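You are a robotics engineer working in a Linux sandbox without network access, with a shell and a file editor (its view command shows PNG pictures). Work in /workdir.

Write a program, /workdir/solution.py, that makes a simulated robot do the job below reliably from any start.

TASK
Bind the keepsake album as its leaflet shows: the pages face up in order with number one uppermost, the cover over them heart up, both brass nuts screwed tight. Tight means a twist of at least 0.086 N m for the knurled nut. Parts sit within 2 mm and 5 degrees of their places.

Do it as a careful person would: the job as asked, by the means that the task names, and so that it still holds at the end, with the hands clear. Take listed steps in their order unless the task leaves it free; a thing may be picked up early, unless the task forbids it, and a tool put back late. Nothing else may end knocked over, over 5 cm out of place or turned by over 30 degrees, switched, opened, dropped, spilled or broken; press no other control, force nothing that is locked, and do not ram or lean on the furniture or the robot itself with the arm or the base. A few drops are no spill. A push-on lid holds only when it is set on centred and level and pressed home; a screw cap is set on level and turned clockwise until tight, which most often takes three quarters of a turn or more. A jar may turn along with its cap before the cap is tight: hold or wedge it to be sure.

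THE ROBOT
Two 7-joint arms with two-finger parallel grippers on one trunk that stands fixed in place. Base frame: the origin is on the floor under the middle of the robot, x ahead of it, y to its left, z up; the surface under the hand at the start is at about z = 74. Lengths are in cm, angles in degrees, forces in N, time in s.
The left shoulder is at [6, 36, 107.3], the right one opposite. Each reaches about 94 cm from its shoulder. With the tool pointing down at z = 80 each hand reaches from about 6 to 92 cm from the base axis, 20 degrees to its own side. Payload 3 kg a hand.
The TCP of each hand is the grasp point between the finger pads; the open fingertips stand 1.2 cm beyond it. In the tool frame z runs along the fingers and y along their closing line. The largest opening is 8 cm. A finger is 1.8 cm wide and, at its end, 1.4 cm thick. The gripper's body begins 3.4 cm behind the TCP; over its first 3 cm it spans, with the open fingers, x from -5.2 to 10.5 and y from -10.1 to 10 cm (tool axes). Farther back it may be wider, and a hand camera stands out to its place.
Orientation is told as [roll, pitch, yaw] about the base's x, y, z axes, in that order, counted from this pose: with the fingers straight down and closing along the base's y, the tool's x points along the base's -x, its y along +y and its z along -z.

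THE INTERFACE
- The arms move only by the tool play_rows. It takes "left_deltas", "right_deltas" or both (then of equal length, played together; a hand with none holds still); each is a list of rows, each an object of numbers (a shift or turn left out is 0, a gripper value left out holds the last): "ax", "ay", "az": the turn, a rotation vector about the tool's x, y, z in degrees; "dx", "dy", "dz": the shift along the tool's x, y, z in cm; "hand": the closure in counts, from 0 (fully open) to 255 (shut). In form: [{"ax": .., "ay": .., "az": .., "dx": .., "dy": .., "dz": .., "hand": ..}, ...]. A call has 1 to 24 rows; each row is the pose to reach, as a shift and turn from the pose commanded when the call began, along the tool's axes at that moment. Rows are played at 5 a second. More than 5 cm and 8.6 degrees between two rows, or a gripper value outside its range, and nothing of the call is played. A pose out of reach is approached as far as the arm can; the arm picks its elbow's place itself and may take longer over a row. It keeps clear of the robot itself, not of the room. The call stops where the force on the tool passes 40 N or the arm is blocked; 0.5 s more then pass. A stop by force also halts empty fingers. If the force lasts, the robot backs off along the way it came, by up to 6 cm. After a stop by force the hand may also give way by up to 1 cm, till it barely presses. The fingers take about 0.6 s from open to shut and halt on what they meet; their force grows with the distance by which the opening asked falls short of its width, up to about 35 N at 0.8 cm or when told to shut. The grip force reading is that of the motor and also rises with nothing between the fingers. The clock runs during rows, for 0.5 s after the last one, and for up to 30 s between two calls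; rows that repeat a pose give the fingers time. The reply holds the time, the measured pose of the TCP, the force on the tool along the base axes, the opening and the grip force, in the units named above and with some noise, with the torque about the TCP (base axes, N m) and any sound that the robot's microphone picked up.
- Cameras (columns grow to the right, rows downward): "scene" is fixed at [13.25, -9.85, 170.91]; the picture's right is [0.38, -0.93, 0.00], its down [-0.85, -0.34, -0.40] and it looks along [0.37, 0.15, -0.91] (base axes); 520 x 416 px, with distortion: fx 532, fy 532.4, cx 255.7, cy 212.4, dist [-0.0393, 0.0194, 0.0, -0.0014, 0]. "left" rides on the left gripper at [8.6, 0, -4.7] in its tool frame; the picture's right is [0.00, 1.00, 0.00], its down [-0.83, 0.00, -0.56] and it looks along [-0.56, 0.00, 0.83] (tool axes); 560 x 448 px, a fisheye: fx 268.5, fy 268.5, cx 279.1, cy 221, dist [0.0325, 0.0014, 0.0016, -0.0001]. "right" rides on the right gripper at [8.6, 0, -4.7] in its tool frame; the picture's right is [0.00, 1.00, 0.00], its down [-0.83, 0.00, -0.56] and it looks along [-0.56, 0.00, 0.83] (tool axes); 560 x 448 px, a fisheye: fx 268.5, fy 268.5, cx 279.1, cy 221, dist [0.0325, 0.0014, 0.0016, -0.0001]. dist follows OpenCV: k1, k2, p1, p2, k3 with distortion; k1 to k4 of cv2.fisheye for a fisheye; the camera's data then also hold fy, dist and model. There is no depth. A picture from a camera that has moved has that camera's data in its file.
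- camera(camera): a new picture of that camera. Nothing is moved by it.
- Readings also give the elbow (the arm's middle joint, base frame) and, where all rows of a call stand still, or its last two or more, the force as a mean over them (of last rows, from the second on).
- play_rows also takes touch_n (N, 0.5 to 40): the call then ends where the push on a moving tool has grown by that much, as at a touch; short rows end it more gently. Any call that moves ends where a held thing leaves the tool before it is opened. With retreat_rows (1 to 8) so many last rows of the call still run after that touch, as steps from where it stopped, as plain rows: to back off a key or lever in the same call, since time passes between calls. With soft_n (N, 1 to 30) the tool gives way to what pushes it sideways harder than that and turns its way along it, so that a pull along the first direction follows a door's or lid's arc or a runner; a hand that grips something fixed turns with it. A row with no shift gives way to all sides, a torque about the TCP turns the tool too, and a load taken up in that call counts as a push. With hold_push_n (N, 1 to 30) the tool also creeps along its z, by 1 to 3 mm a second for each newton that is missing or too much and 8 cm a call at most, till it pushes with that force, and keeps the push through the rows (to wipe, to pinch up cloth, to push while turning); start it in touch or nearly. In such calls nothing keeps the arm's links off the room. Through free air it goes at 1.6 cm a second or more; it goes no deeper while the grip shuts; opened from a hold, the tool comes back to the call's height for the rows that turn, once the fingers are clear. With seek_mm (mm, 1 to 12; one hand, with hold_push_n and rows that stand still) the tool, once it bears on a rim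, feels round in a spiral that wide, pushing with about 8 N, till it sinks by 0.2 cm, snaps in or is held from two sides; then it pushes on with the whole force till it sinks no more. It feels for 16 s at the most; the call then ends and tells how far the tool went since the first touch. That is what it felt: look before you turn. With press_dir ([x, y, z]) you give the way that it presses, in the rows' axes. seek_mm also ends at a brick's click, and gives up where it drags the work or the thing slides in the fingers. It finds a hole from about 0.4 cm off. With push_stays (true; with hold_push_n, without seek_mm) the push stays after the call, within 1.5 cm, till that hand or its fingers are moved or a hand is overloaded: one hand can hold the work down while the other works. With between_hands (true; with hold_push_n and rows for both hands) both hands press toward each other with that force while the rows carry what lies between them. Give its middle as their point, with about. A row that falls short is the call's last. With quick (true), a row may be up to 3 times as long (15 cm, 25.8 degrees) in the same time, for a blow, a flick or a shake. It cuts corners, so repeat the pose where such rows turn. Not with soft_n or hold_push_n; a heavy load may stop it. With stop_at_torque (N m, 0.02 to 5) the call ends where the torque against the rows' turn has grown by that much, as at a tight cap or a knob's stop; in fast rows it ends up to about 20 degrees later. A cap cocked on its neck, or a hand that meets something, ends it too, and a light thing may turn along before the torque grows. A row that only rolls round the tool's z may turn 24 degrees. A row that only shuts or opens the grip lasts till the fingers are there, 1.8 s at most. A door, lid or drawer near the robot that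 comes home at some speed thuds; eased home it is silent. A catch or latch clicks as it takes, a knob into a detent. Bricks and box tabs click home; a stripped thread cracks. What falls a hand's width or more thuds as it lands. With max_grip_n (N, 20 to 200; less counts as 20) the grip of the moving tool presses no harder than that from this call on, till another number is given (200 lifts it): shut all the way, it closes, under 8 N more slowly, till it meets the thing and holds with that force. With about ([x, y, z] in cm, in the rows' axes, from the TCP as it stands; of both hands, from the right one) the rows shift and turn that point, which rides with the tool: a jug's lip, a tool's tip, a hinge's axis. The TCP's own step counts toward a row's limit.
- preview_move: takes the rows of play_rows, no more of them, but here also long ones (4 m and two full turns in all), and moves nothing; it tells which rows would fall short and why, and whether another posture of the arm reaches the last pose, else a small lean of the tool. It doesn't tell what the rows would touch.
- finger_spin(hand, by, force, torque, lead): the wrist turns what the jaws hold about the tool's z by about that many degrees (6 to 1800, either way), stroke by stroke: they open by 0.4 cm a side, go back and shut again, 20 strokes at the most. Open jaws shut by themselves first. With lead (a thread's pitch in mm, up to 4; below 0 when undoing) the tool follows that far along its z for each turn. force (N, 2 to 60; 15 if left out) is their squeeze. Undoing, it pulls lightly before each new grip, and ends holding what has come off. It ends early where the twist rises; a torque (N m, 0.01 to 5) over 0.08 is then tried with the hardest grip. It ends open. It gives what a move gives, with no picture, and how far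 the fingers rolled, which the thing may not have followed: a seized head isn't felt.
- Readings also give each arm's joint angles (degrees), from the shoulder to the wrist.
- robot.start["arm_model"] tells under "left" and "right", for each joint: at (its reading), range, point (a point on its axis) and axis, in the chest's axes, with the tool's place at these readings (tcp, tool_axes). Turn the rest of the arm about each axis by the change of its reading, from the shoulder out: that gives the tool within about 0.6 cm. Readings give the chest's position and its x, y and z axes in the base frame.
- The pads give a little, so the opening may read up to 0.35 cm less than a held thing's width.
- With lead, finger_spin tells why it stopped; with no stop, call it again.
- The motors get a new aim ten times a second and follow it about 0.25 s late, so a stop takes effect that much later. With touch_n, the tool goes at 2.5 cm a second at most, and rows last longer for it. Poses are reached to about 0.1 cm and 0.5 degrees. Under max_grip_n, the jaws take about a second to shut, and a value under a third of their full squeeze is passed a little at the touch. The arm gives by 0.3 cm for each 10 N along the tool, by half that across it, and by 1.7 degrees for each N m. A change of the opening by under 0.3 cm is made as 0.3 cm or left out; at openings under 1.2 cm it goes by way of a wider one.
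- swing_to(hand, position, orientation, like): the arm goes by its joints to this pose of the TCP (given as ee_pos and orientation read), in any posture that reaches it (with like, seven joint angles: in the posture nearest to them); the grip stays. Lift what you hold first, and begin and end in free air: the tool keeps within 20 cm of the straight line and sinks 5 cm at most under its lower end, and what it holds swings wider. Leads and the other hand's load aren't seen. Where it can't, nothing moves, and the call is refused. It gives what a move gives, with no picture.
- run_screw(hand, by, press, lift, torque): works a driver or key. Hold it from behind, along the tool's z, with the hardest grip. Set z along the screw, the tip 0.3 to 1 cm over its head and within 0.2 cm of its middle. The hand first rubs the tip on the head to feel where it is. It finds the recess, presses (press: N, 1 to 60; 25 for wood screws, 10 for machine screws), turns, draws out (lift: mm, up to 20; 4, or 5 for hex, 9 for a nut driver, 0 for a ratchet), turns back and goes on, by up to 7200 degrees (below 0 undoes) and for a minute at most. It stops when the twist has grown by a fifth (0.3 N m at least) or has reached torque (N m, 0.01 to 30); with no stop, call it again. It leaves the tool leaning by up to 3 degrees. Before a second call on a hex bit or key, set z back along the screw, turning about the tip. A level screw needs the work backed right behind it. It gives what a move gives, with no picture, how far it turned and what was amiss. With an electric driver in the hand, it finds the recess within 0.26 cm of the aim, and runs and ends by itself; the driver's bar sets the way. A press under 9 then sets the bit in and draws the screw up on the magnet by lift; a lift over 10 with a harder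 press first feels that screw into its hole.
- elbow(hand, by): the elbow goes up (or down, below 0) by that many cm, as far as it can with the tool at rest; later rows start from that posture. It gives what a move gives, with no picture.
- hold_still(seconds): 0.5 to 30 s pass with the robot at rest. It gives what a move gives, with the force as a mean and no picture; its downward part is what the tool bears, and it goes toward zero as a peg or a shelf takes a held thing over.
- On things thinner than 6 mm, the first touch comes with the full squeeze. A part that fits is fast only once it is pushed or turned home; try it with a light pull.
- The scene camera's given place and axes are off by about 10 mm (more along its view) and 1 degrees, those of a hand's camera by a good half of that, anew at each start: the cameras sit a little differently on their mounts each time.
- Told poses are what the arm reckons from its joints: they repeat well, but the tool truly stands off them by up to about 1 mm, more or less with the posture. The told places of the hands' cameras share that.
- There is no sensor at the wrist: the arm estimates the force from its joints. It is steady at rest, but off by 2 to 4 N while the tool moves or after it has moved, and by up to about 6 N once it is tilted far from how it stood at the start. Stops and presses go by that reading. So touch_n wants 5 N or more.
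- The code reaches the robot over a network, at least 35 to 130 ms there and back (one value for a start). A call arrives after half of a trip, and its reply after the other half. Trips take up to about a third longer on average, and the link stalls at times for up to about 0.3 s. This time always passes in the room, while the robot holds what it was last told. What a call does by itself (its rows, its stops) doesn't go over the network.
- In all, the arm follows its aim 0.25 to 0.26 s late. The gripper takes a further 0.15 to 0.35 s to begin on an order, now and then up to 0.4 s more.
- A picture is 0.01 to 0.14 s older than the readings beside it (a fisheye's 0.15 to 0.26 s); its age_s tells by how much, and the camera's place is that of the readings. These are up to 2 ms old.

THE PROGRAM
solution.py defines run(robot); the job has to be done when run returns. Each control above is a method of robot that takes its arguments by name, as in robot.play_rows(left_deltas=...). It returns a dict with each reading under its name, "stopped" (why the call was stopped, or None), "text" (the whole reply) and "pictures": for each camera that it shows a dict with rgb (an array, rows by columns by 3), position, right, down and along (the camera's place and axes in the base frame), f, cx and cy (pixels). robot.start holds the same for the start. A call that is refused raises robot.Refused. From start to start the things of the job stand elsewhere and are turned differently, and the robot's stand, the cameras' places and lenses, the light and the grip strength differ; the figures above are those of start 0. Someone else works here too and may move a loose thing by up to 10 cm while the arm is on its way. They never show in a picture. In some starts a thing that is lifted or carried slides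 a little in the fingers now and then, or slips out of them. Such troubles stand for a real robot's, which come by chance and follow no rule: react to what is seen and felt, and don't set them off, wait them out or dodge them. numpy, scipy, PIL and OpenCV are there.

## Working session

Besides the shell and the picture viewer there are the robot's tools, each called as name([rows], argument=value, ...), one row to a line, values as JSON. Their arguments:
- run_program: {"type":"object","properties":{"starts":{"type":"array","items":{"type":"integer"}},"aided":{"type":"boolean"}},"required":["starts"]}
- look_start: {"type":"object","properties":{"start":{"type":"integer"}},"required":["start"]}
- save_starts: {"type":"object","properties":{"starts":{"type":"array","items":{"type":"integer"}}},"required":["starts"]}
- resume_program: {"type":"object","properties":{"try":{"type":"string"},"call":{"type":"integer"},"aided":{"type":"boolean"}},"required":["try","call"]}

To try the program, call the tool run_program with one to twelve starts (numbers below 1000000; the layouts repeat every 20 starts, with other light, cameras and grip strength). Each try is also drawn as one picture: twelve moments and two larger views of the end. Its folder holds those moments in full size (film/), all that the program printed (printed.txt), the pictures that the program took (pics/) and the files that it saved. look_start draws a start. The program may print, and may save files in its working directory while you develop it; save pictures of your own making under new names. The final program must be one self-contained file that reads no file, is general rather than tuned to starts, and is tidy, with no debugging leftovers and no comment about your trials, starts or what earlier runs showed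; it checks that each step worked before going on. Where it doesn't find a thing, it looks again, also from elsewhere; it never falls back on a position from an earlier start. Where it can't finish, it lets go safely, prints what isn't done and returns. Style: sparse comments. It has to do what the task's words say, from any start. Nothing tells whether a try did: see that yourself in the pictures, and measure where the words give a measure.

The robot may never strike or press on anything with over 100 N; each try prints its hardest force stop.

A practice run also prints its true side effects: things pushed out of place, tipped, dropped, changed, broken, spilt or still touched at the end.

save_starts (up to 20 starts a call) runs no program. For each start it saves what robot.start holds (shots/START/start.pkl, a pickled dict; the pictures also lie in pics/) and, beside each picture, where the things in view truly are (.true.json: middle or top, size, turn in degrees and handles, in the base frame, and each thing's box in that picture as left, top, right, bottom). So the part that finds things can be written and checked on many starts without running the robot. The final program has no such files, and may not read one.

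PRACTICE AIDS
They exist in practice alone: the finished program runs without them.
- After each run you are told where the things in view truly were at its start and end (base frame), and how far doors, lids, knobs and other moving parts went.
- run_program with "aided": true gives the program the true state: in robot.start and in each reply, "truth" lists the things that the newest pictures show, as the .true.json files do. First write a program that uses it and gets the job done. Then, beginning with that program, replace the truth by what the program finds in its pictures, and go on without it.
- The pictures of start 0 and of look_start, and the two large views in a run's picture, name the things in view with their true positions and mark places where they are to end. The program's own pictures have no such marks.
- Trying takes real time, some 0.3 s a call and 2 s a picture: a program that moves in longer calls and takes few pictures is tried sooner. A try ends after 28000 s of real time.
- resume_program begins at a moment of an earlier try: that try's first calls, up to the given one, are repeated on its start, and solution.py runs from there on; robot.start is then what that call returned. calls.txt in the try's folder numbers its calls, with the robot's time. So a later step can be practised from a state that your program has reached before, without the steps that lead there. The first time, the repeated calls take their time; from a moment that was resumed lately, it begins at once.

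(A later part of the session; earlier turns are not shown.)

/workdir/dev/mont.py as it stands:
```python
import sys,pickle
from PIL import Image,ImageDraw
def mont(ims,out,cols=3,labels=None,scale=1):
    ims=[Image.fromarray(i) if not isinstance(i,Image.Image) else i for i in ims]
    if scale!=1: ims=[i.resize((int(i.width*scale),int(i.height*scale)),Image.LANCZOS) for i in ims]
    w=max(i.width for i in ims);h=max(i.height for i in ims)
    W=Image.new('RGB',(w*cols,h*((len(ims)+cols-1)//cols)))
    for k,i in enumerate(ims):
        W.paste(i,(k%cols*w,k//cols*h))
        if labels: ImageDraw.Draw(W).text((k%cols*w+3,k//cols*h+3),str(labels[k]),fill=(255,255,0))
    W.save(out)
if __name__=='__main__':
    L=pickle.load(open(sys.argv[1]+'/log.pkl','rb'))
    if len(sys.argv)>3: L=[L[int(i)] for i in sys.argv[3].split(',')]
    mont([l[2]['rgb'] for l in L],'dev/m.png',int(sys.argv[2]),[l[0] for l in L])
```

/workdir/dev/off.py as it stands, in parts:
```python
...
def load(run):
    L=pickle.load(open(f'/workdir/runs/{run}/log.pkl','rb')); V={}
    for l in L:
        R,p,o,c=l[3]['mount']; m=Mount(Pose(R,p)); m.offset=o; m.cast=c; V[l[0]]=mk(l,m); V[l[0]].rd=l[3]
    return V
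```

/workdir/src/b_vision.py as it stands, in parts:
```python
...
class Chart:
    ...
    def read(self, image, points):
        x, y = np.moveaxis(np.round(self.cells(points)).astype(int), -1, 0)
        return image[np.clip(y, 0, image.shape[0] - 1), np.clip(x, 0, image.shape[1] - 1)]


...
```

run_program(starts=[232,233,234,235,236,237,238,239,240,241,242,246], aided=true)

```text
start 232: the program ran to its end; ended at 271 s after 216 calls; force stops 0; side effects: none; picture: runs/017_start232/film.png
truly, at the start (base frame, cm): page four middle [57.7, -25.6, 76.1], turned -90.0 degrees; page three middle [47.7, 24.4, 76.1], turned -90.0 degrees; page two middle [57.7, 24.4, 76.1], turned -90.0 degrees; page one middle [47.7, -25.6, 76.1], turned -90.0 degrees; front cover middle [37.7, 24.4, 76.1], turned -90.0 degrees; knurled nut middle [41.1, -1.6, 75.5], turned 141.0 degrees; knurled nut middle [64.4, -26.4, 74.6], turned -88.0 degrees; keepsake album leaflet middle [77.6, -3.3, 87.3], turned -92.0 degrees; back cover with posts middle [50.2, -0.6, 76.3], turned -90.0 degrees; keepsake album project board middle [46.2, -0.6, 74.9], turned -90.0 degrees; cardboard base middle [71.8, 48.9, 74.5], turned 70.0 degrees
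truly, at the end (base frame, cm): page four middle [50.3, -0.6, 75.6], turned -90.0 degrees; page three middle [50.3, -0.6, 75.9], turned -90.0 degrees; page two middle [54.0, 5.8, 76.7], turned -89.0 degrees; page one middle [47.7, -25.6, 76.1], turned -90.0 degrees; front cover middle [37.7, 24.4, 76.1], turned -90.0 degrees; knurled nut middle [41.1, -1.6, 75.5], turned 141.0 degrees; knurled nut middle [64.4, -26.4, 74.6], turned -88.0 degrees
Traceback (most recent call last):
  File "solution.py", line 1523, in _d
    try: _do(s)
         ~~~^^^
  File "solution.py", line 1435, in do
    self.bind(sheet)
    ~~~~~~~~~^^^^^^^
  File "solution.py", line 1496, in g
    try: r = f(*a, **k)
             ~^^^^^^^^^
  File "solution.py", line 1138, in bind
    raise Trouble(f"{sheet.name} would not go onto the posts")
<run_path>.Trouble: page two would not go onto the posts
 CHAOS drop at [47.75 24.4 78.02] w 0.0
 CHAOS drop at [50.29 -0.57 78.39] w 0.05
 CHAOS drop at [52.72 6. 80.17] w 0.0
Stopped: page two would not go onto the posts. Not done: page tw

start 233: the program ran to its end; ended at 819 s after 445 calls; force stops 0; side effects: none; picture: runs/017_start233/film.png
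truly, at the start (base frame, cm): page four middle [57.7, -25.6, 76.1], turned -90.0 degrees; page three middle [47.7, 24.4, 76.1], turned -90.0 degrees; page two middle [57.7, 24.4, 76.1], turned -90.0 degrees; page one middle [47.7, -25.6, 76.1], turned -90.0 degrees; front cover middle [37.7, 24.4, 76.1], turned -90.0 degrees; knurled nut middle [41.1, -17.5, 75.5], turned 84.0 degrees; knurled nut middle [61.7, -10.6, 75.5], turned 18.0 degrees; keepsake album leaflet middle [77.8, -5.1, 87.3], turned -90.0 degrees; back cover with posts middle [50.2, -0.6, 76.3], turned -90.0 degrees; keepsake album project board middle [46.2, -0.6, 74.9], turned -90.0 degrees; cardboard base middle [74.1, 47.3, 74.5], turned 74.0 degrees
truly, at the end (base frame, cm): page four middle [50.2, -0.5, 75.6], turned -89.0 degrees; page three middle [50.2, -0.5, 75.9], turned -89.0 degrees; page two middle [50.2, -0.5, 76.2], turned -89.0 degrees; page one middle [50.2, -0.5, 76.6], turned -89.0 degrees; front cover middle [50.2, -0.6, 76.9], turned -89.0 degrees; knurled nut middle [52.1, 5.3, 77.8], turned 175.0 degrees; knurled nut middle [48.3, 5.2, 77.8], turned 119.0 degrees
 CHAOS drop at [50.26 -0.68 78.65] w 0.03
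 CHAOS drop at [47.82 24.4 79.05] w 0.06
 CHAOS drop at [48.02 22.1 80.15] w 0.0
 CHAOS drop at [50.29 -0.59 79.44] w 0.0
 CHAOS drop at [ 61.8 -10.58 80.18] w 0.0
 CHAOS drop at [ 41.22 -17.48 77.61] w 0.0
 CHAOS drop at [ 61.86 -10.69 77.63] w 0.0
 [381] STOP  4 (left hand): the held thing left the tool; the co

start 234: the program ran to its end; ended at 1042 s after 702 calls; force stops 0; side effects: none; picture: runs/017_start234/film.png
truly, at the start (base frame, cm): page four middle [57.7, -35.6, 76.1], turned -90.0 degrees; page three middle [47.7, 14.4, 76.1], turned -90.0 degrees; page two middle [57.7, 14.4, 76.1], turned -90.0 degrees; page one middle [47.7, -35.6, 76.1], turned -90.0 degrees; front cover middle [37.7, 14.4, 76.1], turned -90.0 degrees; knurled nut middle [37.4, -16.9, 75.5], turned 130.0 degrees; knurled nut middle [48.1, -25.8, 75.5], turned 137.0 degrees; back cover with posts middle [50.2, -10.6, 76.3], turned -90.0 degrees; keepsake album project board middle [46.2, -10.6, 74.9], turned -90.0 degrees; keepsake album leaflet middle [75.8, -10.3, 87.3], turned -92.0 degrees; cardboard base middle [56.5, 37.7, 74.5], turned 78.0 degrees
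truly, at the end (base frame, cm): page four middle [50.2, -10.7, 75.6], turned -90.0 degrees; page three middle [50.4, -10.7, 75.9], turned -88.0 degrees; page two middle [50.4, -10.7, 76.2], turned -88.0 degrees; page one middle [50.3, -10.7, 76.6], turned -88.0 degrees; front cover middle [50.2, -10.7, 76.9], turned -90.0 degrees; knurled nut middle [48.3, -4.8, 77.8], turned -135.0 degrees; knurled nut middle [54.3, -4.8, 75.9], turned 135.0 degrees
Traceback (most recent call last):
  File "solution.py", line 1523, in _d
    try: _do(s)
         ~~~^^^
  File "solution.py", line 1438, in do
    self.fasten()
    ~~~~~~~~~~~^^
  File "solution.py", line 1496, in g
    try: r = f(*a, **k)
             ~^^^^^^^^^
  File "solution.py", line 1429, in fasten
    raise Trouble("a nut could not be screwed on")
<run_path>.Trouble: a nut could not be screwed on
 CHAOS drop at [ 48.16 -25.76 78.9 ] w 0.0
 CHAOS drop at [ 48.17 -25.74 77.61] w 0.0
 CHAOS drop at [ 48.15 -25.71 78.88] w 0.0
 CHAOS drop at [56.18 -4.72 80.37] w 0.0
 CHAOS drop at [56.09 -4.68 80.21] w 0.0
 CHAOS drop at [53.98 -4.77 80.02] w 0.0
 raise Trouble("a nut could not be screwed on")
<run_path>.Trouble: a nut could not be screwed on

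start 235: the program ran to its end; ended at 1268 s after 817 calls; force stops 5, the hardest at 40 N; side effects: none; picture: runs/017_start235/film.png
truly, at the start (base frame, cm): page four middle [57.7, -20.6, 76.1], turned -90.0 degrees; page three middle [47.7, 29.4, 76.1], turned -90.0 degrees; page two middle [57.7, 29.4, 76.1], turned -90.0 degrees; page one middle [47.7, -20.6, 76.1], turned -90.0 degrees; front cover middle [37.7, 29.4, 76.1], turned -90.0 degrees; knurled nut middle [56.5, -5.0, 75.5], turned 73.0 degrees; knurled nut middle [33.5, 2.8, 75.5], turned -105.0 degrees; back cover with posts middle [50.2, 4.4, 76.3], turned -90.0 degrees; keepsake album project board middle [46.2, 4.4, 74.9], turned -90.0 degrees; keepsake album leaflet middle [77.0, -1.2, 87.3], turned -91.0 degrees; cardboard base middle [55.7, 53.6, 74.5], turned 82.0 degrees
truly, at the end (base frame, cm): page four middle [50.3, 4.3, 75.9], turned 89.0 degrees; page three middle [50.3, 4.3, 76.2], turned 88.0 degrees; page two middle [50.3, 4.3, 76.6], turned 88.0 degrees; page one middle [50.3, 4.3, 76.9], turned 88.0 degrees; front cover middle [50.3, 4.3, 77.3], turned 88.0 degrees; knurled nut middle [52.0, -1.6, 77.9], turned -13.0 degrees; knurled nut middle [31.7, 3.8, 75.8], turned 133.0 degrees
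Traceback (most recent call last):
  File "solution.py", line 1523, in _d
    try: _do(s)
         ~~~^^^
  File "solution.py", line 1438, in do
    self.fasten()
    ~~~~~~~~~~~^^
  File "solution.py", line 1496, in g
    try: r = f(*a, **k)
             ~^^^^^^^^^
  File "solution.py", line 1429, in fasten
    raise Trouble("a nut could not be screwed on")
<run_path>.Trouble: a nut could not be screwed on
 CHAOS drop at [50.17 4.44 77.72] w 0.0
 CHAOS drop at [48.38 10.21 79.95] w 1.65
 [224] STOP  6 (left hand): the held thing left the tool; the co
 [276] STOP  4 (left hand): the held thing left the tool; the co
 CHAOS drop at [51.18 10.22 80.55] w 0.0
 [363] screw -> False d nut[47.8, 9.5, 78.2] y8.0 t2 d nut[51.8,
 [410] STOP  4 (left hand): the held thing left the tool; the co
 [441] STOP  3 (left hand): the held thing left the tool; the co

start 236: the program ran to its end; ended at 785 s after 402 calls; force stops 0; side effects: none; picture: runs/017_start236/film.png
truly, at the start (base frame, cm): page four middle [57.7, -20.6, 76.1], turned -90.0 degrees; page three middle [47.7, 29.4, 76.1], turned -90.0 degrees; page two middle [57.7, 29.4, 76.1], turned -90.0 degrees; page one middle [47.7, -20.6, 76.1], turned -90.0 degrees; front cover middle [37.7, 29.4, 76.1], turned -90.0 degrees; knurled nut middle [47.6, -30.7, 75.5], turned -1.0 degrees; knurled nut middle [35.6, -4.1, 75.5], turned 103.0 degrees; back cover with posts middle [50.2, 4.4, 76.3], turned -90.0 degrees; keepsake album project board middle [46.2, 4.4, 74.9], turned -90.0 degrees; keepsake album leaflet middle [77.3, -3.7, 87.3], turned -94.0 degrees; cardboard base middle [71.1, 52.8, 74.5], turned 82.0 degrees
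truly, at the end (base frame, cm): page four middle [50.2, 4.4, 75.6], turned -90.0 degrees; page three middle [50.2, 4.4, 75.9], turned -90.0 degrees; page two middle [50.2, 4.4, 76.2], turned -90.0 degrees; page one middle [50.2, 4.4, 76.6], turned -90.0 degrees; front cover middle [50.2, 4.4, 76.9], turned -90.0 degrees; knurled nut middle [48.3, 10.2, 77.8], turned 96.0 degrees; knurled nut middle [52.1, 10.2, 77.8], turned -161.0 degrees
 CHAOS drop at [47.66 29.36 78. ] w 0.0
 CHAOS drop at [47.66 29.34 80.11] w 0.0
 CHAOS drop at [50.17 2.62 79.53] w 0.0
 CHAOS drop at [48.26 10.21 79.06] w 1.72
 CHAOS drop at [48.29 10.2 78.95] w 1.76
 CHAOS drop at [39.73 -1.5 80.35] w 0.0
 CHAOS drop at [48.05 3.69 80.52] w 0.0

start 237: the program ran to its end; ended at 736 s after 598 calls; force stops 0; side effects: none; picture: runs/017_start237/film.png
truly, at the start (base frame, cm): page four middle [57.7, -20.6, 76.1], turned -90.0 degrees; page three middle [47.7, 29.4, 76.1], turned -90.0 degrees; page two middle [57.7, 29.4, 76.1], turned -90.0 degrees; page one middle [47.7, -20.6, 76.1], turned -90.0 degrees; front cover middle [37.7, 29.4, 76.1], turned -90.0 degrees; knurled nut middle [28.3, -23.9, 74.9], turned 93.0 degrees; knurled nut middle [28.3, -13.7, 74.6], turned 105.0 degrees; back cover with posts middle [50.2, 4.4, 76.3], turned -90.0 degrees; keepsake album project board middle [46.2, 4.4, 74.9], turned -90.0 degrees; keepsake album leaflet middle [76.8, -3.3, 87.3], turned -96.0 degrees; cardboard base middle [54.1, 54.3, 74.5], turned 101.0 degrees
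truly, at the end (base frame, cm): page four middle [50.2, 4.4, 75.6], turned -90.0 degrees; page three middle [50.2, 4.3, 75.9], turned -90.0 degrees; page two middle [50.2, 4.3, 76.2], turned -90.0 degrees; page one middle [50.2, 4.3, 76.6], turned -90.0 degrees; front cover middle [50.2, 4.4, 76.9], turned -90.0 degrees; knurled nut middle [36.8, 3.7, 75.5], turned -32.0 degrees; knurled nut middle [36.0, 1.4, 75.8], turned 149.0 degrees
Traceback (most recent call last):
  File "solution.py", line 1523, in _d
    try: _do(s)
         ~~~^^^
  File "solution.py", line 1438, in do
    self.fasten()
    ~~~~~~~~~~~^^
  File "solution.py", line 1496, in g
    try: r = f(*a, **k)
             ~^^^^^^^^^
  File "solution.py", line 1429, in fasten
    raise Trouble("a nut could not be screwed on")
<run_path>.Trouble: a nut could not be screwed on
 CHAOS drop at [47.61 29.36 80.17] w 0.03
 CHAOS drop at [50.11 3.49 79.56] w 0.03
 CHAOS drop at [50.13 1.68 79.77] w 0.05
 CHAOS drop at [50.11 4.24 79.27] w 0.05
 CHAOS drop at [36.68 4.37 77.43] w 0.09
 CHAOS drop at [36.7 3.64 77.65] w 0.0
 CHAOS drop at [35.64 2.27 80.24] w 0.0
 raise Trouble("a nut could not be screwed on")

start 238: the program ran to its end; ended at 907 s after 504 calls; force stops 0; side effects: none; picture: runs/017_start238/film.png
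truly, at the start (base frame, cm): page four middle [67.7, -20.6, 76.1], turned -90.0 degrees; page three middle [57.7, 29.4, 76.1], turned -90.0 degrees; page two middle [67.7, 29.4, 76.1], turned -90.0 degrees; page one middle [57.7, -20.6, 76.1], turned -90.0 degrees; front cover middle [47.7, 29.4, 76.1], turned -90.0 degrees; knurled nut middle [50.0, 11.5, 75.5], turned -93.0 degrees; knurled nut middle [53.4, -2.6, 75.5], turned -18.0 degrees; back cover with posts middle [60.2, 4.4, 76.3], turned -90.0 degrees; keepsake album project board middle [56.2, 4.4, 74.9], turned -90.0 degrees
truly, at the end (base frame, cm): page four middle [60.2, 4.3, 75.6], turned -90.0 degrees; page three middle [60.2, 4.4, 75.9], turned -90.0 degrees; page two middle [60.2, 4.4, 76.2], turned -90.0 degrees; page one middle [60.2, 4.3, 76.6], turned -90.0 degrees; front cover middle [60.2, 4.4, 76.9], turned -90.0 degrees; knurled nut middle [62.1, 10.2, 77.8], turned -7.0 degrees; knurled nut middle [58.3, 10.2, 77.8], turned -14.0 degrees
 CHAOS drop at [60.26 4.28 78.07] w 0.0
 CHAOS drop at [67.69 29.36 77.93] w 0.0
 CHAOS drop at [60.27 4.39 78.46] w 0.12
 CHAOS drop at [ 57.68 -20.53 80.13] w 0.12
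 CHAOS drop at [56.65 1. 80.37] w 0.0
 CHAOS drop at [63.68 10.1 80.61] w 0.0
 CHAOS drop at [58.25 10.22 79.13] w 1.68
 [443] STOP  4 (left hand): the held thing left the tool; the co

start 239: the program ran to its end; ended at 371 s after 289 calls; force stops 2, the hardest at 40 N; side effects: none; picture: runs/017_start239/film.png
truly, at the start (base frame, cm): page four middle [57.7, -20.6, 76.1], turned -90.0 degrees; page three middle [47.7, 29.4, 76.1], turned -90.0 degrees; page two middle [57.7, 29.4, 76.1], turned -90.0 degrees; page one middle [47.7, -20.6, 76.1], turned -90.0 degrees; front cover middle [37.7, 29.4, 76.1], turned -90.0 degrees; knurled nut middle [33.6, -22.5, 75.5], turned -170.0 degrees; knurled nut middle [48.8, -6.4, 75.5], turned 174.0 degrees; keepsake album leaflet middle [78.2, 2.3, 87.3], turned -92.0 degrees; back cover with posts middle [50.2, 4.4, 76.3], turned -90.0 degrees; keepsake album project board middle [46.2, 4.4, 74.9], turned -90.0 degrees; cardboard base middle [70.5, 53.7, 74.5], turned 96.0 degrees
truly, at the end (base frame, cm): page four middle [50.3, 4.4, 75.6], turned -90.0 degrees; page three middle [50.2, 4.4, 75.9], turned -90.0 degrees; page two middle [50.3, 4.4, 76.2], turned -90.0 degrees; page one middle [50.2, 4.4, 76.6], turned -90.0 degrees; front cover middle [46.3, 10.3, 76.7], turned -90.0 degrees; knurled nut middle [33.6, -22.5, 75.5], turned -170.0 degrees; knurled nut middle [48.8, -6.4, 75.5], turned 174.0 degrees
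Traceback (most recent call last):
  File "solution.py", line 1523, in _d
    try: _do(s)
         ~~~^^^
  File "solution.py", line 1435, in do
    self.bind(sheet)
    ~~~~~~~~~^^^^^^^
  File "solution.py", line 1496, in g
    try: r = f(*a, **k)
             ~^^^^^^^^^
  File "solution.py", line 1138, in bind
    raise Trouble(f"{sheet.name} would not go onto the posts")
<run_path>.Trouble: the cover would not go onto the posts
 CHAOS drop at [ 57.65 -20.51 77.89] w 0.0
 CHAOS drop at [50.25 4.4 78.97] w 0.0
 CHAOS drop at [50.22 1.8 79.51] w 0.0
 CHAOS drop at [46.32 10.33 80.14] w 0.0
 [246] STOP  6 (left hand): the force on the tool passed its lim
 [286] STOP  6 (left hand): the force on the tool passed its lim
Stopped: the cover would not go onto the posts. Not done: the co

start 240: the program ran to its end; ended at 957 s after 774 calls; force stops 0; side effects: none; picture: runs/017_start240/film.png
truly, at the start (base frame, cm): page four middle [62.7, -30.6, 76.1], turned -90.0 degrees; page three middle [52.7, 19.4, 76.1], turned -90.0 degrees; page two middle [62.7, 19.4, 76.1], turned -90.0 degrees; page one middle [52.7, -30.6, 76.1], turned -90.0 degrees; front cover middle [42.7, 19.4, 76.1], turned -90.0 degrees; knurled nut middle [35.0, -0.5, 75.5], turned -69.0 degrees; knurled nut middle [44.8, -3.4, 75.5], turned -28.0 degrees; keepsake album leaflet middle [82.7, -8.2, 87.3], turned -94.0 degrees; back cover with posts middle [55.2, -5.6, 76.3], turned -90.0 degrees; keepsake album project board middle [51.2, -5.6, 74.9], turned -90.0 degrees; cardboard base middle [71.0, 42.4, 74.5], turned 90.0 degrees
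truly, at the end (base frame, cm): page four middle [55.2, -5.6, 75.6], turned -90.0 degrees; page three middle [55.2, -5.6, 75.9], turned -91.0 degrees; page two middle [55.4, -5.6, 76.2], turned -89.0 degrees; page one middle [55.4, -5.6, 76.6], turned -88.0 degrees; front cover middle [55.3, -5.6, 76.9], turned -88.0 degrees; knurled nut middle [39.9, 0.2, 75.5], turned -69.0 degrees; knurled nut middle [41.8, 1.2, 75.5], turned -20.0 degrees
Traceback (most recent call last):
  File "solution.py", line 1523, in _d
    try: _do(s)
         ~~~^^^
  File "solution.py", line 1438, in do
    self.fasten()
    ~~~~~~~~~~~^^
  File "solution.py", line 1496, in g
    try: r = f(*a, **k)
             ~^^^^^^^^^
  File "solution.py", line 1429, in fasten
    raise Trouble("a nut could not be screwed on")
<run_path>.Trouble: a nut could not be screwed on
 CHAOS drop at [ 58.26 -17.19 80.12] w 0.03
 CHAOS drop at [55.16 -5.82 78.93] w 0.0
 CHAOS drop at [55.09 -8.33 80.11] w 0.0
 CHAOS drop at [55.15 -8.21 80.13] w 0.05
 CHAOS drop at [44.81 -3.49 77.58] w 0.0
 CHAOS drop at [39.97 -0.42 80.29] w 0.0
 raise Trouble("a nut could not be screwed on")
<run_path>.Trouble: a nut could not be screwed on

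start 241: the program ran to its end; ended at 722 s after 356 calls; force stops 0; side effects: none; picture: runs/017_start241/film.png
truly, at the start (base frame, cm): page four middle [57.7, -20.6, 76.1], turned -90.0 degrees; page three middle [47.7, 29.4, 76.1], turned -90.0 degrees; page two middle [57.7, 29.4, 76.1], turned -90.0 degrees; page one middle [47.7, -20.6, 76.1], turned -90.0 degrees; front cover middle [37.7, 29.4, 76.1], turned -90.0 degrees; knurled nut middle [52.3, -8.5, 75.5], turned -155.0 degrees; knurled nut middle [29.8, -11.3, 75.5], turned 12.0 degrees; keepsake album leaflet middle [78.4, 3.2, 87.3], turned -97.0 degrees; back cover with posts middle [50.2, 4.4, 76.3], turned -90.0 degrees; keepsake album project board middle [46.2, 4.4, 74.9], turned -90.0 degrees; cardboard base middle [72.7, 50.7, 74.5], turned 84.0 degrees
truly, at the end (base frame, cm): page four middle [50.2, 4.5, 75.6], turned -90.0 degrees; page three middle [50.2, 4.4, 75.9], turned -90.0 degrees; page two middle [50.2, 4.4, 76.2], turned -90.0 degrees; page one middle [50.2, 4.4, 76.6], turned -90.0 degrees; front cover middle [50.2, 4.4, 76.9], turned -90.0 degrees; knurled nut middle [52.1, 10.2, 77.8], turned -62.0 degrees; knurled nut middle [48.3, 10.2, 77.8], turned 109.0 degrees
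 CHAOS drop at [50.23 4.31 77.96] w 0.0
 CHAOS drop at [52.17 -8.68 77.66] w 0.0
 CHAOS drop at [48.15 10.1 79.04] w 1.71
 CHAOS drop at [52.22 -8.74 78.87] w 0.0
 CHAOS drop at [52.04 10.07 79.24] w 1.71
 CHAOS drop at [52.04 10.07 79.24] w 1.71

start 242: the program ran to its end; ended at 921 s after 533 calls; force stops 0; side effects: none; picture: runs/017_start242/film.png
truly, at the start (base frame, cm): page four middle [57.7, -20.6, 76.1], turned -90.0 degrees; page three middle [47.7, 29.4, 76.1], turned -90.0 degrees; page two middle [57.7, 29.4, 76.1], turned -90.0 degrees; page one middle [47.7, -20.6, 76.1], turned -90.0 degrees; front cover middle [37.7, 29.4, 76.1], turned -90.0 degrees; knurled nut middle [60.3, 4.6, 75.5], turned -167.0 degrees; knurled nut middle [44.0, 9.4, 75.5], turned 101.0 degrees; back cover with posts middle [50.2, 4.4, 76.3], turned -90.0 degrees; keepsake album project board middle [46.2, 4.4, 74.9], turned -90.0 degrees; cardboard base middle [55.9, 54.9, 74.5], turned 102.0 degrees; keepsake album leaflet middle [77.3, 10.7, 87.3], turned -91.0 degrees
truly, at the end (base frame, cm): page four middle [50.2, 4.5, 75.6], turned -90.0 degrees; page three middle [50.2, 4.4, 75.9], turned -90.0 degrees; page two middle [50.1, 4.4, 76.2], turned -90.0 degrees; page one middle [50.2, 4.4, 76.6], turned -90.0 degrees; front cover middle [50.2, 4.4, 76.9], turned -90.0 degrees; knurled nut middle [48.3, 10.2, 77.8], turned -68.0 degrees; knurled nut middle [52.1, 10.2, 77.8], turned 81.0 degrees
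 CHAOS drop at [48.69 17.89 80.19] w 0.05
 CHAOS drop at [48.66 17.9 80.18] w 0.0
 CHAOS drop at [48.53 17.97 78.14] w 0.03
 CHAOS drop at [49.15 11.03 80.15] w 0.06
 CHAOS drop at [43.97 9.49 80.15] w 0.0
 CHAOS drop at [54.83 10.21 80.05] w 0.0
 CHAOS drop at [56.46 9.73 80.91] w 0.0

start 246: the program ran to its end; ended at 729 s after 379 calls; force stops 0; side effects: none; picture: runs/017_start246/film.png
truly, at the start (base frame, cm): page four middle [57.7, -30.6, 76.1], turned -90.0 degrees; page three middle [47.7, 19.4, 76.1], turned -90.0 degrees; page two middle [57.7, 19.4, 76.1], turned -90.0 degrees; page one middle [47.7, -30.6, 76.1], turned -90.0 degrees; front cover middle [37.7, 19.4, 76.1], turned -90.0 degrees; knurled nut middle [37.8, -17.5, 75.5], turned 127.0 degrees; knurled nut middle [28.1, -25.0, 74.9], turned 89.0 degrees; back cover with posts middle [50.2, -5.6, 76.3], turned -90.0 degrees; keepsake album leaflet middle [75.8, -8.6, 87.3], turned -91.0 degrees; keepsake album project board middle [46.2, -5.6, 74.9], turned -90.0 degrees; cardboard base middle [63.6, 43.9, 74.5], turned 102.0 degrees
truly, at the end (base frame, cm): page four middle [50.2, -5.6, 75.6], turned -90.0 degrees; page three middle [50.2, -5.6, 75.9], turned -90.0 degrees; page two middle [50.2, -5.6, 76.2], turned -90.0 degrees; page one middle [50.2, -5.6, 76.6], turned -90.0 degrees; front cover middle [50.2, -5.6, 76.9], turned -90.0 degrees; knurled nut middle [48.3, 0.2, 77.8], turned -138.0 degrees; knurled nut middle [52.1, 0.2, 77.8], turned 76.0 degrees
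 CHAOS drop at [50.27 -5.67 77.15] w 0.0
 CHAOS drop at [50.31 -6.63 79.5 ] w 0.0
 CHAOS drop at [ 49.39 -15.79 80.11] w 0.0
 CHAOS drop at [50.3 -5.79 79.5 ] w 0.0
 CHAOS drop at [36.8 -5.68 77.65] w 0.0
```

```bash
cd /workdir && f(){ grep -v 'changed by as much\|closed_end\|lower -> 0.00\|fingers rolled\|is_seated\|put_back' | sed 's/  */ /g; s/d nut/N/g' | cut -c1-130; }; sed -n '/CHAOS drop at \[52.72/,$p' runs/017_start232/trace.txt | f | head -16; echo; sed -n '/CHAOS drop at \[46.32/,$p' runs/017_start239/trace.txt | f | head -36
```

```text
 CHAOS drop at [52.72 6. 80.17] w 0.0
 [145] thread_sheet -> False e two[54.0, 5.8, 76.7] y-89.0 t36
The fingers have lost page two; looking for it.
 [152] locate_sheet -> V e two[54.0, 5.8, 76.7] y-89.0 t36
 [154] lower -> 1.26 
 [155] pick_sheet -> None e two[54.0, 5.8, 76.7] y-89.0 t36
 [162] locate_sheet -> V e two[54.0, 5.8, 76.7] y-89.0 t36
 [164] lower -> 1.29 
 [165] pick_sheet -> None e two[54.0, 5.8, 76.7] y-89.0 t36
 [172] locate_sheet -> V e two[54.0, 5.8, 76.7] y-89.0 t36
 [174] lower -> 1.25 
 [175] pick_sheet -> None e two[54.0, 5.8, 76.7] y-89.0 t36
 [182] locate_sheet -> V e two[54.0, 5.8, 76.7] y-89.0 t36
 [184] lower -> 1.27 
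 [185] pick_sheet -> None e two[54.0, 5.8, 76.7] y-89.0 t36
 [192] locate_sheet -> V e two[54.0, 5.8, 76.7] y-89.0 t36

 CHAOS drop at [46.32 10.33 80.14] w 0.0
 [218] thread_sheet -> False cover[46.3, 10.3, 76.7] y-90.0 t35 posts[50.2, 4.4, 76.3] y-90.0 t0
The fingers have lost the cover; looking for it.
 [225] locate_sheet -> V cover[46.3, 10.3, 76.7] y-90.0 t35 posts[50.2, 4.4, 76.3] y-90.0 t0
 [227] lower -> 1.31 
 [228] pick_sheet -> None cover[46.3, 10.3, 76.7] y-90.0 t35 posts[50.2, 4.4, 76.3] y-90.0 t0
 [235] locate_sheet -> V cover[46.3, 10.3, 76.7] y-90.0 t35 posts[50.2, 4.4, 76.3] y-90.0 t0
 [237] lower -> 1.32 
 [238] pick_sheet -> None cover[46.3, 10.3, 76.7] y-90.0 t35 posts[50.2, 4.4, 76.3] y-90.0 t0
 [245] locate_sheet -> V cover[46.3, 10.3, 76.7] y-90.0 t35 posts[50.2, 4.4, 76.3] y-90.0 t0
 [246] STOP play_rows stopped in row 6 (left hand): the force on the tool passed its limit at 40 N (the readings are from after th
 [247] lower -> 1.08 
 [248] pick_sheet -> None cover[46.3, 10.3, 76.7] y-90.0 t35 posts[50.2, 4.4, 76.3] y-90.0 t0
 [255] locate_sheet -> V cover[46.3, 10.3, 76.7] y-90.0 t35 posts[50.2, 4.4, 76.3] y-90.0 t0
 [257] lower -> 1.34 
 [258] pick_sheet -> None cover[46.3, 10.3, 76.7] y-90.0 t35 posts[50.2, 4.4, 76.3] y-90.0 t0
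 [265] locate_sheet -> V cover[46.3, 10.3, 76.7] y-90.0 t35 posts[50.2, 4.4, 76.3] y-90.0 t0
 [267] lower -> 1.29 
 [268] pick_sheet -> None cover[46.3, 10.3, 76.7] y-90.0 t35 posts[50.2, 4.4, 76.3] y-90.0 t0
 [275] locate_sheet -> V cover[46.3, 10.3, 76.7] y-90.0 t35 posts[50.2, 4.4, 76.3] y-90.0 t0
 [277] lower -> 1.27 
 [278] pick_sheet -> None cover[46.3, 10.3, 76.7] y-90.0 t35 posts[50.2, 4.4, 76.3] y-90.0 t0
 [285] locate_sheet -> V cover[46.3, 10.3, 76.7] y-90.0 t35 posts[50.2, 4.4, 76.3] y-90.0 t0
 [286] STOP play_rows stopped in row 6 (left hand): the force on the tool passed its limit at 40 N (the readings are from after th
 [287] lower -> 1.12 
 [288] pick_sheet -> None cover[46.3, 10.3, 76.7] y-90.0 t35 posts[50.2, 4.4, 76.3] y-90.0 t0
Traceback (most recent call last):
 File "solution.py", line 1523, in _d
 try: _do(s)
 ~~~^^^
 File "solution.py", line 1435, in do
 self.bind(sheet)
 ~~~~~~~~~^^^^^^^
 File "solution.py", line 1496, in g
 try: r = f(*a, **k)
 ~^^^^^^^^^
```

```bash
cd /workdir && python - <<'E'
exec(open('dev/off.py').read())
ims=[]
for r,ks in (('017_start232',(-4,-3)),('017_start239',(-4,-3))):
    V=load(r); K=sorted(V)
    for k in ks: ims.append(np.uint8(V[K[k]].rgb))
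mont(ims,'dev/o.png',2)
E
```

```text
(no output)
```

View /workdir/dev/o.png

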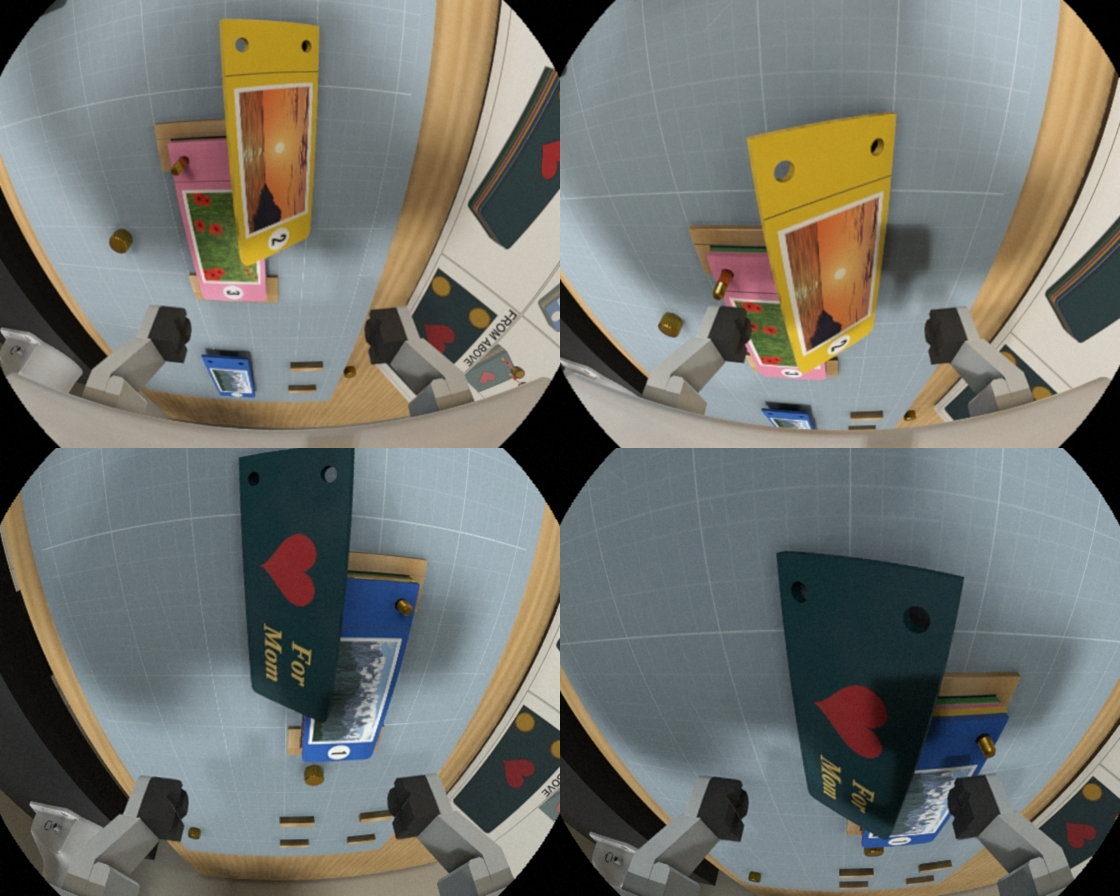

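```bash
cd /workdir && f(){ grep -v 'changed by as much\|closed_end\|lower -> 0.00\|fingers rolled\|is_seated\|put_back\|> pick_nut\|> stage_nut\|> start_nut' | sed 's/  */ /g; s/d nut/N/g' | cut -c1-125; }; sed -n '/CHAOS drop at \[53.98/,$p' runs/017_start234/trace.txt | f | head -22; echo; sed -n '/CHAOS drop at \[48.38/,$p' runs/017_start235/trace.txt | f | grep -v 'plan_grasp\|measure_nut\|> spin' | head -70
```

```text
 CHAOS drop at [53.98 -4.77 80.02] w 0.0
 [410] start_nut -> False N[48.3, -4.8, 77.8] y-135.0 t0 N[54.3, -4.8, 75.9] y135.0 t28
 [413] stage_nut -> False N[48.3, -4.8, 77.8] y-135.0 t0 N[54.3, -4.8, 75.9] y135.0 t28
The fingers have lost a nut; looking for it.
 [431] next_spot -> [54.39 -4.95 75.66] 
 [439] measure_nut -> <[54.47 -4.78 75.92] r[ 0. 0. -0.]> 
 [439] plan_grasp -> [<[54.95 -4.91 76.38] rf[ 0. 0. 165.2]> 3.20] 
 [442] measure_nut -> None 
 [442] pick_nut -> None N[48.3, -4.8, 77.8] y-135.0 t0 N[54.3, -4.8, 75.9] y135.0 t28
 [455] next_spot -> [54.32 -4.71 75.52] 
 [464] measure_nut -> <[54.46 -4.76 75.83] r[ 0. 0. -0.]> 
 [464] plan_grasp -> [<[54.94 -4.89 76.38] rf[ 0. 0. 165.2]> 3.20] 
 [467] measure_nut -> None 
 [467] pick_nut -> None N[48.3, -4.8, 77.8] y-135.0 t0 N[54.3, -4.8, 75.9] y135.0 t28
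 [480] next_spot -> [54.13 -4.67 75.52] 
 [489] measure_nut -> <[54.42 -4.8 75.93] r[ 0. 0. -0.]> 
 [489] plan_grasp -> [<[54.91 -4.92 76.38] rf[ 0. 0. 165.2]> 3.20] 
 [492] measure_nut -> None 
 [492] pick_nut -> None N[48.3, -4.8, 77.8] y-135.0 t0 N[54.3, -4.8, 75.9] y135.0 t28
 [505] next_spot -> [54.19 -4.56 75.52] 
 [514] measure_nut -> <[54.48 -4.76 75.84] r[0. 0. 0.]> 
 [514] plan_grasp -> [<[54.97 -4.89 76.38] rf[ 0. 0. 165.2]> 3.20] 

 CHAOS drop at [48.38 10.21 79.95] w 1.65
 [222] start_nut -> False N[48.3, 10.2, 78.3] y73.0 t0 N[33.5, 2.8, 75.5] y-105.0 t0
 [224] STOP play_rows stopped in row 6 (left hand): the held thing left the tool; the commanded pose is now the measured one
 [227] stage_nut -> False N[44.0, 5.4, 78.5] y61.0 t5 N[33.0, -1.2, 75.5] y-106.0 t0
The fingers have lost a nut; looking for it.
 [231] next_spot -> [33.53 2.78 75.7 ] 
 [239] pick_nut -> None N[44.0, 5.4, 78.5] y61.0 t5 N[33.0, -1.2, 75.5] y-106.0 t0
 [248] next_spot -> [46.24 5.47 75.7 ] 
 [256] pick_nut -> None N[44.0, 5.4, 78.5] y61.0 t5 N[33.0, -1.2, 75.5] y-106.0 t0
 [260] next_spot -> [33.12 -1.31 75.7 ] 
 [275] pick_nut -> <[0.03 0. 0.8 ] rf[ 0.1 0. 180. ]> N[44.0, 5.4, 78.5] y61.0 t5 N[33.0, -1.2, 75.5] y-106.0 t0
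 [276] STOP play_rows stopped in row 4 (left hand): the held thing left the tool; the commanded pose is now the measured one
 [277] start_nut -> False N[44.0, 5.4, 78.5] y61.0 t5 N[33.1, -0.7, 75.5] y-109.0 t0
 [279] stage_nut -> False N[44.0, 5.4, 78.5] y61.0 t5 N[33.1, -0.7, 75.5] y-109.0 t0
The fingers have lost a nut; looking for it.
 [287] next_spot -> [33.12 -0.75 75.7 ] 
 [301] pick_nut -> <[-0.03 -0. 0.78] rf[ 0. -0. -180.]> N[43.9, 5.4, 78.5] y61.0 t5 N[33.1, -0.7, 75.6] y-109.0 t0
 fit measure_posts Fit(<[49.91 4.46 75.47] r[-0. 0. 90.]> 0.16)
 fit measure_posts Fit(<[50.08 4.87 75.41] r[-0. 0. 90.]> 0.37)
 fit measure_posts Fit(<[49.9 4.29 75.43] r[-0. 0. 90.]> 0.16)
 fit measure_posts Fit(<[49.87 4.49 75.53] r[-0. 0. 90.]> 0.16)
 fit measure_posts Fit(<[50.86 4.31 75.55] r[-0. 0. 90.]> 0.21)
 [308] measure_posts -> False 
 [308] start_nut -> False N[49.6, 9.6, 78.6] y14.0 t0 N[51.3, 10.3, 79.6] y-109.0 t0
 CHAOS drop at [51.18 10.22 80.55] w 0.0
 [314] stage_nut -> False N[49.5, 9.4, 78.7] y-6.0 t2 N[51.8, 12.5, 75.5] y84.0 t180
The fingers have lost a nut; looking for it.
 [314 t428] > find_album [left]
 fit find_album Fit(<[49.96 3.55 77.42] r[ 0.1 -0.8 75.5]> 0.65)
 [321 t436] > reseat [left <[50.17 4.44 75.41] r[ 0. 0. 89.7]>]
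 [321 t436] > clasp [left]
 [328] clasp -> True N[49.5, 9.4, 78.7] y-7.0 t2 N[51.8, 12.5, 75.5] y84.0 t180
 [333] lower -> 0.74 
 [335] reseat -> None N[48.3, 10.1, 78.8] y5.0 t3 N[51.8, 12.5, 75.5] y84.0 t180
 [335] find_album -> None N[48.3, 10.1, 78.8] y5.0 t3 N[51.8, 12.5, 75.5] y84.0 t180
 [339] next_spot -> [48.34 10.24 77.88] 
 fit nut_gap Fit(<[48.27 10.19 78.89] r[1.2 0.4 0. ]> 0.93)
 fit nut_gap Fit(<[48.27 10.19 78.9 ] r[1.2 0.4 0. ]> 0.89)
 [347] nut_gap -> 1.15 N[48.3, 10.1, 78.8] y5.0 t3 N[51.8, 12.5, 75.5] y84.0 t180
 [347 t475] > straddle [left 1 1.15]
 [350] straddle -> None N[48.3, 10.1, 78.8] y5.0 t3 N[51.8, 12.5, 75.5] y84.0 t180
 [350 t480] > screw [left 1]
 [351] spin -> False N[48.1, 10.0, 78.4] y11.0 t2 N[51.8, 12.5, 75.5] y84.0 t180
 [352] STOP finger_spin the twist at the wrist rose to the torque asked for
 [352] spin -> True N[47.9, 9.7, 78.2] y12.0 t2 N[51.8, 12.5, 75.5] y84.0 t180
 [353] spin -> False N[47.8, 9.5, 78.2] y8.0 t2 N[51.8, 12.5, 75.5] y84.0 t180
 fit nut_gap Fit(<[47.81 9.65 78.25] r[-0.1 -1.3 -0. ]> 0.66)
 fit nut_gap Fit(<[47.8 9.65 78.27] r[-0.1 -1.1 -0. ]> 0.68)
 [363] nut_gap -> None N[47.8, 9.5, 78.2] y8.0 t2 N[51.8, 12.5, 75.5] y84.0 t180
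 [363] screw -> False N[47.8, 9.5, 78.2] y8.0 t2 N[51.8, 12.5, 75.5] y84.0 t180
 [367] next_spot -> [47.81 9.56 77.88] 
 [374] pick_nut -> None N[47.8, 9.5, 78.2] y8.0 t2 N[51.8, 12.5, 75.5] y84.0 t180
 [392] next_spot -> [51.75 12.68 75.7 ] 
 [409] pick_nut -> <[-0. 0. 1.06] r[ 0. 19.9 0. ]> N[47.8, 9.5, 78.2] y8.0 t2 N[51.8, 12.5, 75.6] y84.0 t180
 [410] STOP play_rows stopped in row 4 (left hand): the held thing left the tool; the commanded pose is now the measured one
 [413] stage_nut -> False N[47.8, 9.5, 78.2] y8.0 t2 N[52.1, 12.8, 75.5] y73.0 t180
The fingers have lost a nut; looking for it.
 [421] next_spot -> [52.02 12.68 75.7 ] 
 [438] pick_nut -> <[ 0.04 -0. 1.1 ] r[ 0. 19.8 0. ]> N[47.8, 9.5, 78.2] y8.0 t2 N[52.1, 12.8, 75.5] y68.0 t180
 [441] STOP play_rows stopped in row 3 (left hand): the held thing left the tool; the commanded pose is now the measured one
 CHAOS drop at [36.65 4.01 77.84] w 0.0
 [448] stage_nut -> False N[36.0, 6.6, 77.8] y-44.0 t0 N[31.7, 3.8, 75.8] y133.0 t90
The fingers have lost a nut; looking for it.
 [456] next_spot -> [36.97 6.93 75.7 ] 
 [471] pick_nut -> <[-0.01 0. 0.8 ] rf[ 0.2 0. 180. ]> N[36.0, 6.6, 77.8] y-44.0 t0 N[31.7, 3.8, 75.8] y133.0 t90
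 CHAOS drop at [51.08 10.26 79.98] w 0.0
 fit measure_posts Fit(<[49.63 4.44 75.31] r[-0. 0. 89.7]> 0.16)
 fit measure_posts Fit(<[50.14 4.81 75.4 ] r[ 0. 0. 89.7]> 0.07)
 fit measure_posts Fit(<[49.99 3.94 75.38] r[ 0. 0. 89.7]> 0.17)
 fit measure_posts Fit(<[49.58 4.43 75.38] r[ 0. 0. 89.7]> 0.21)
```

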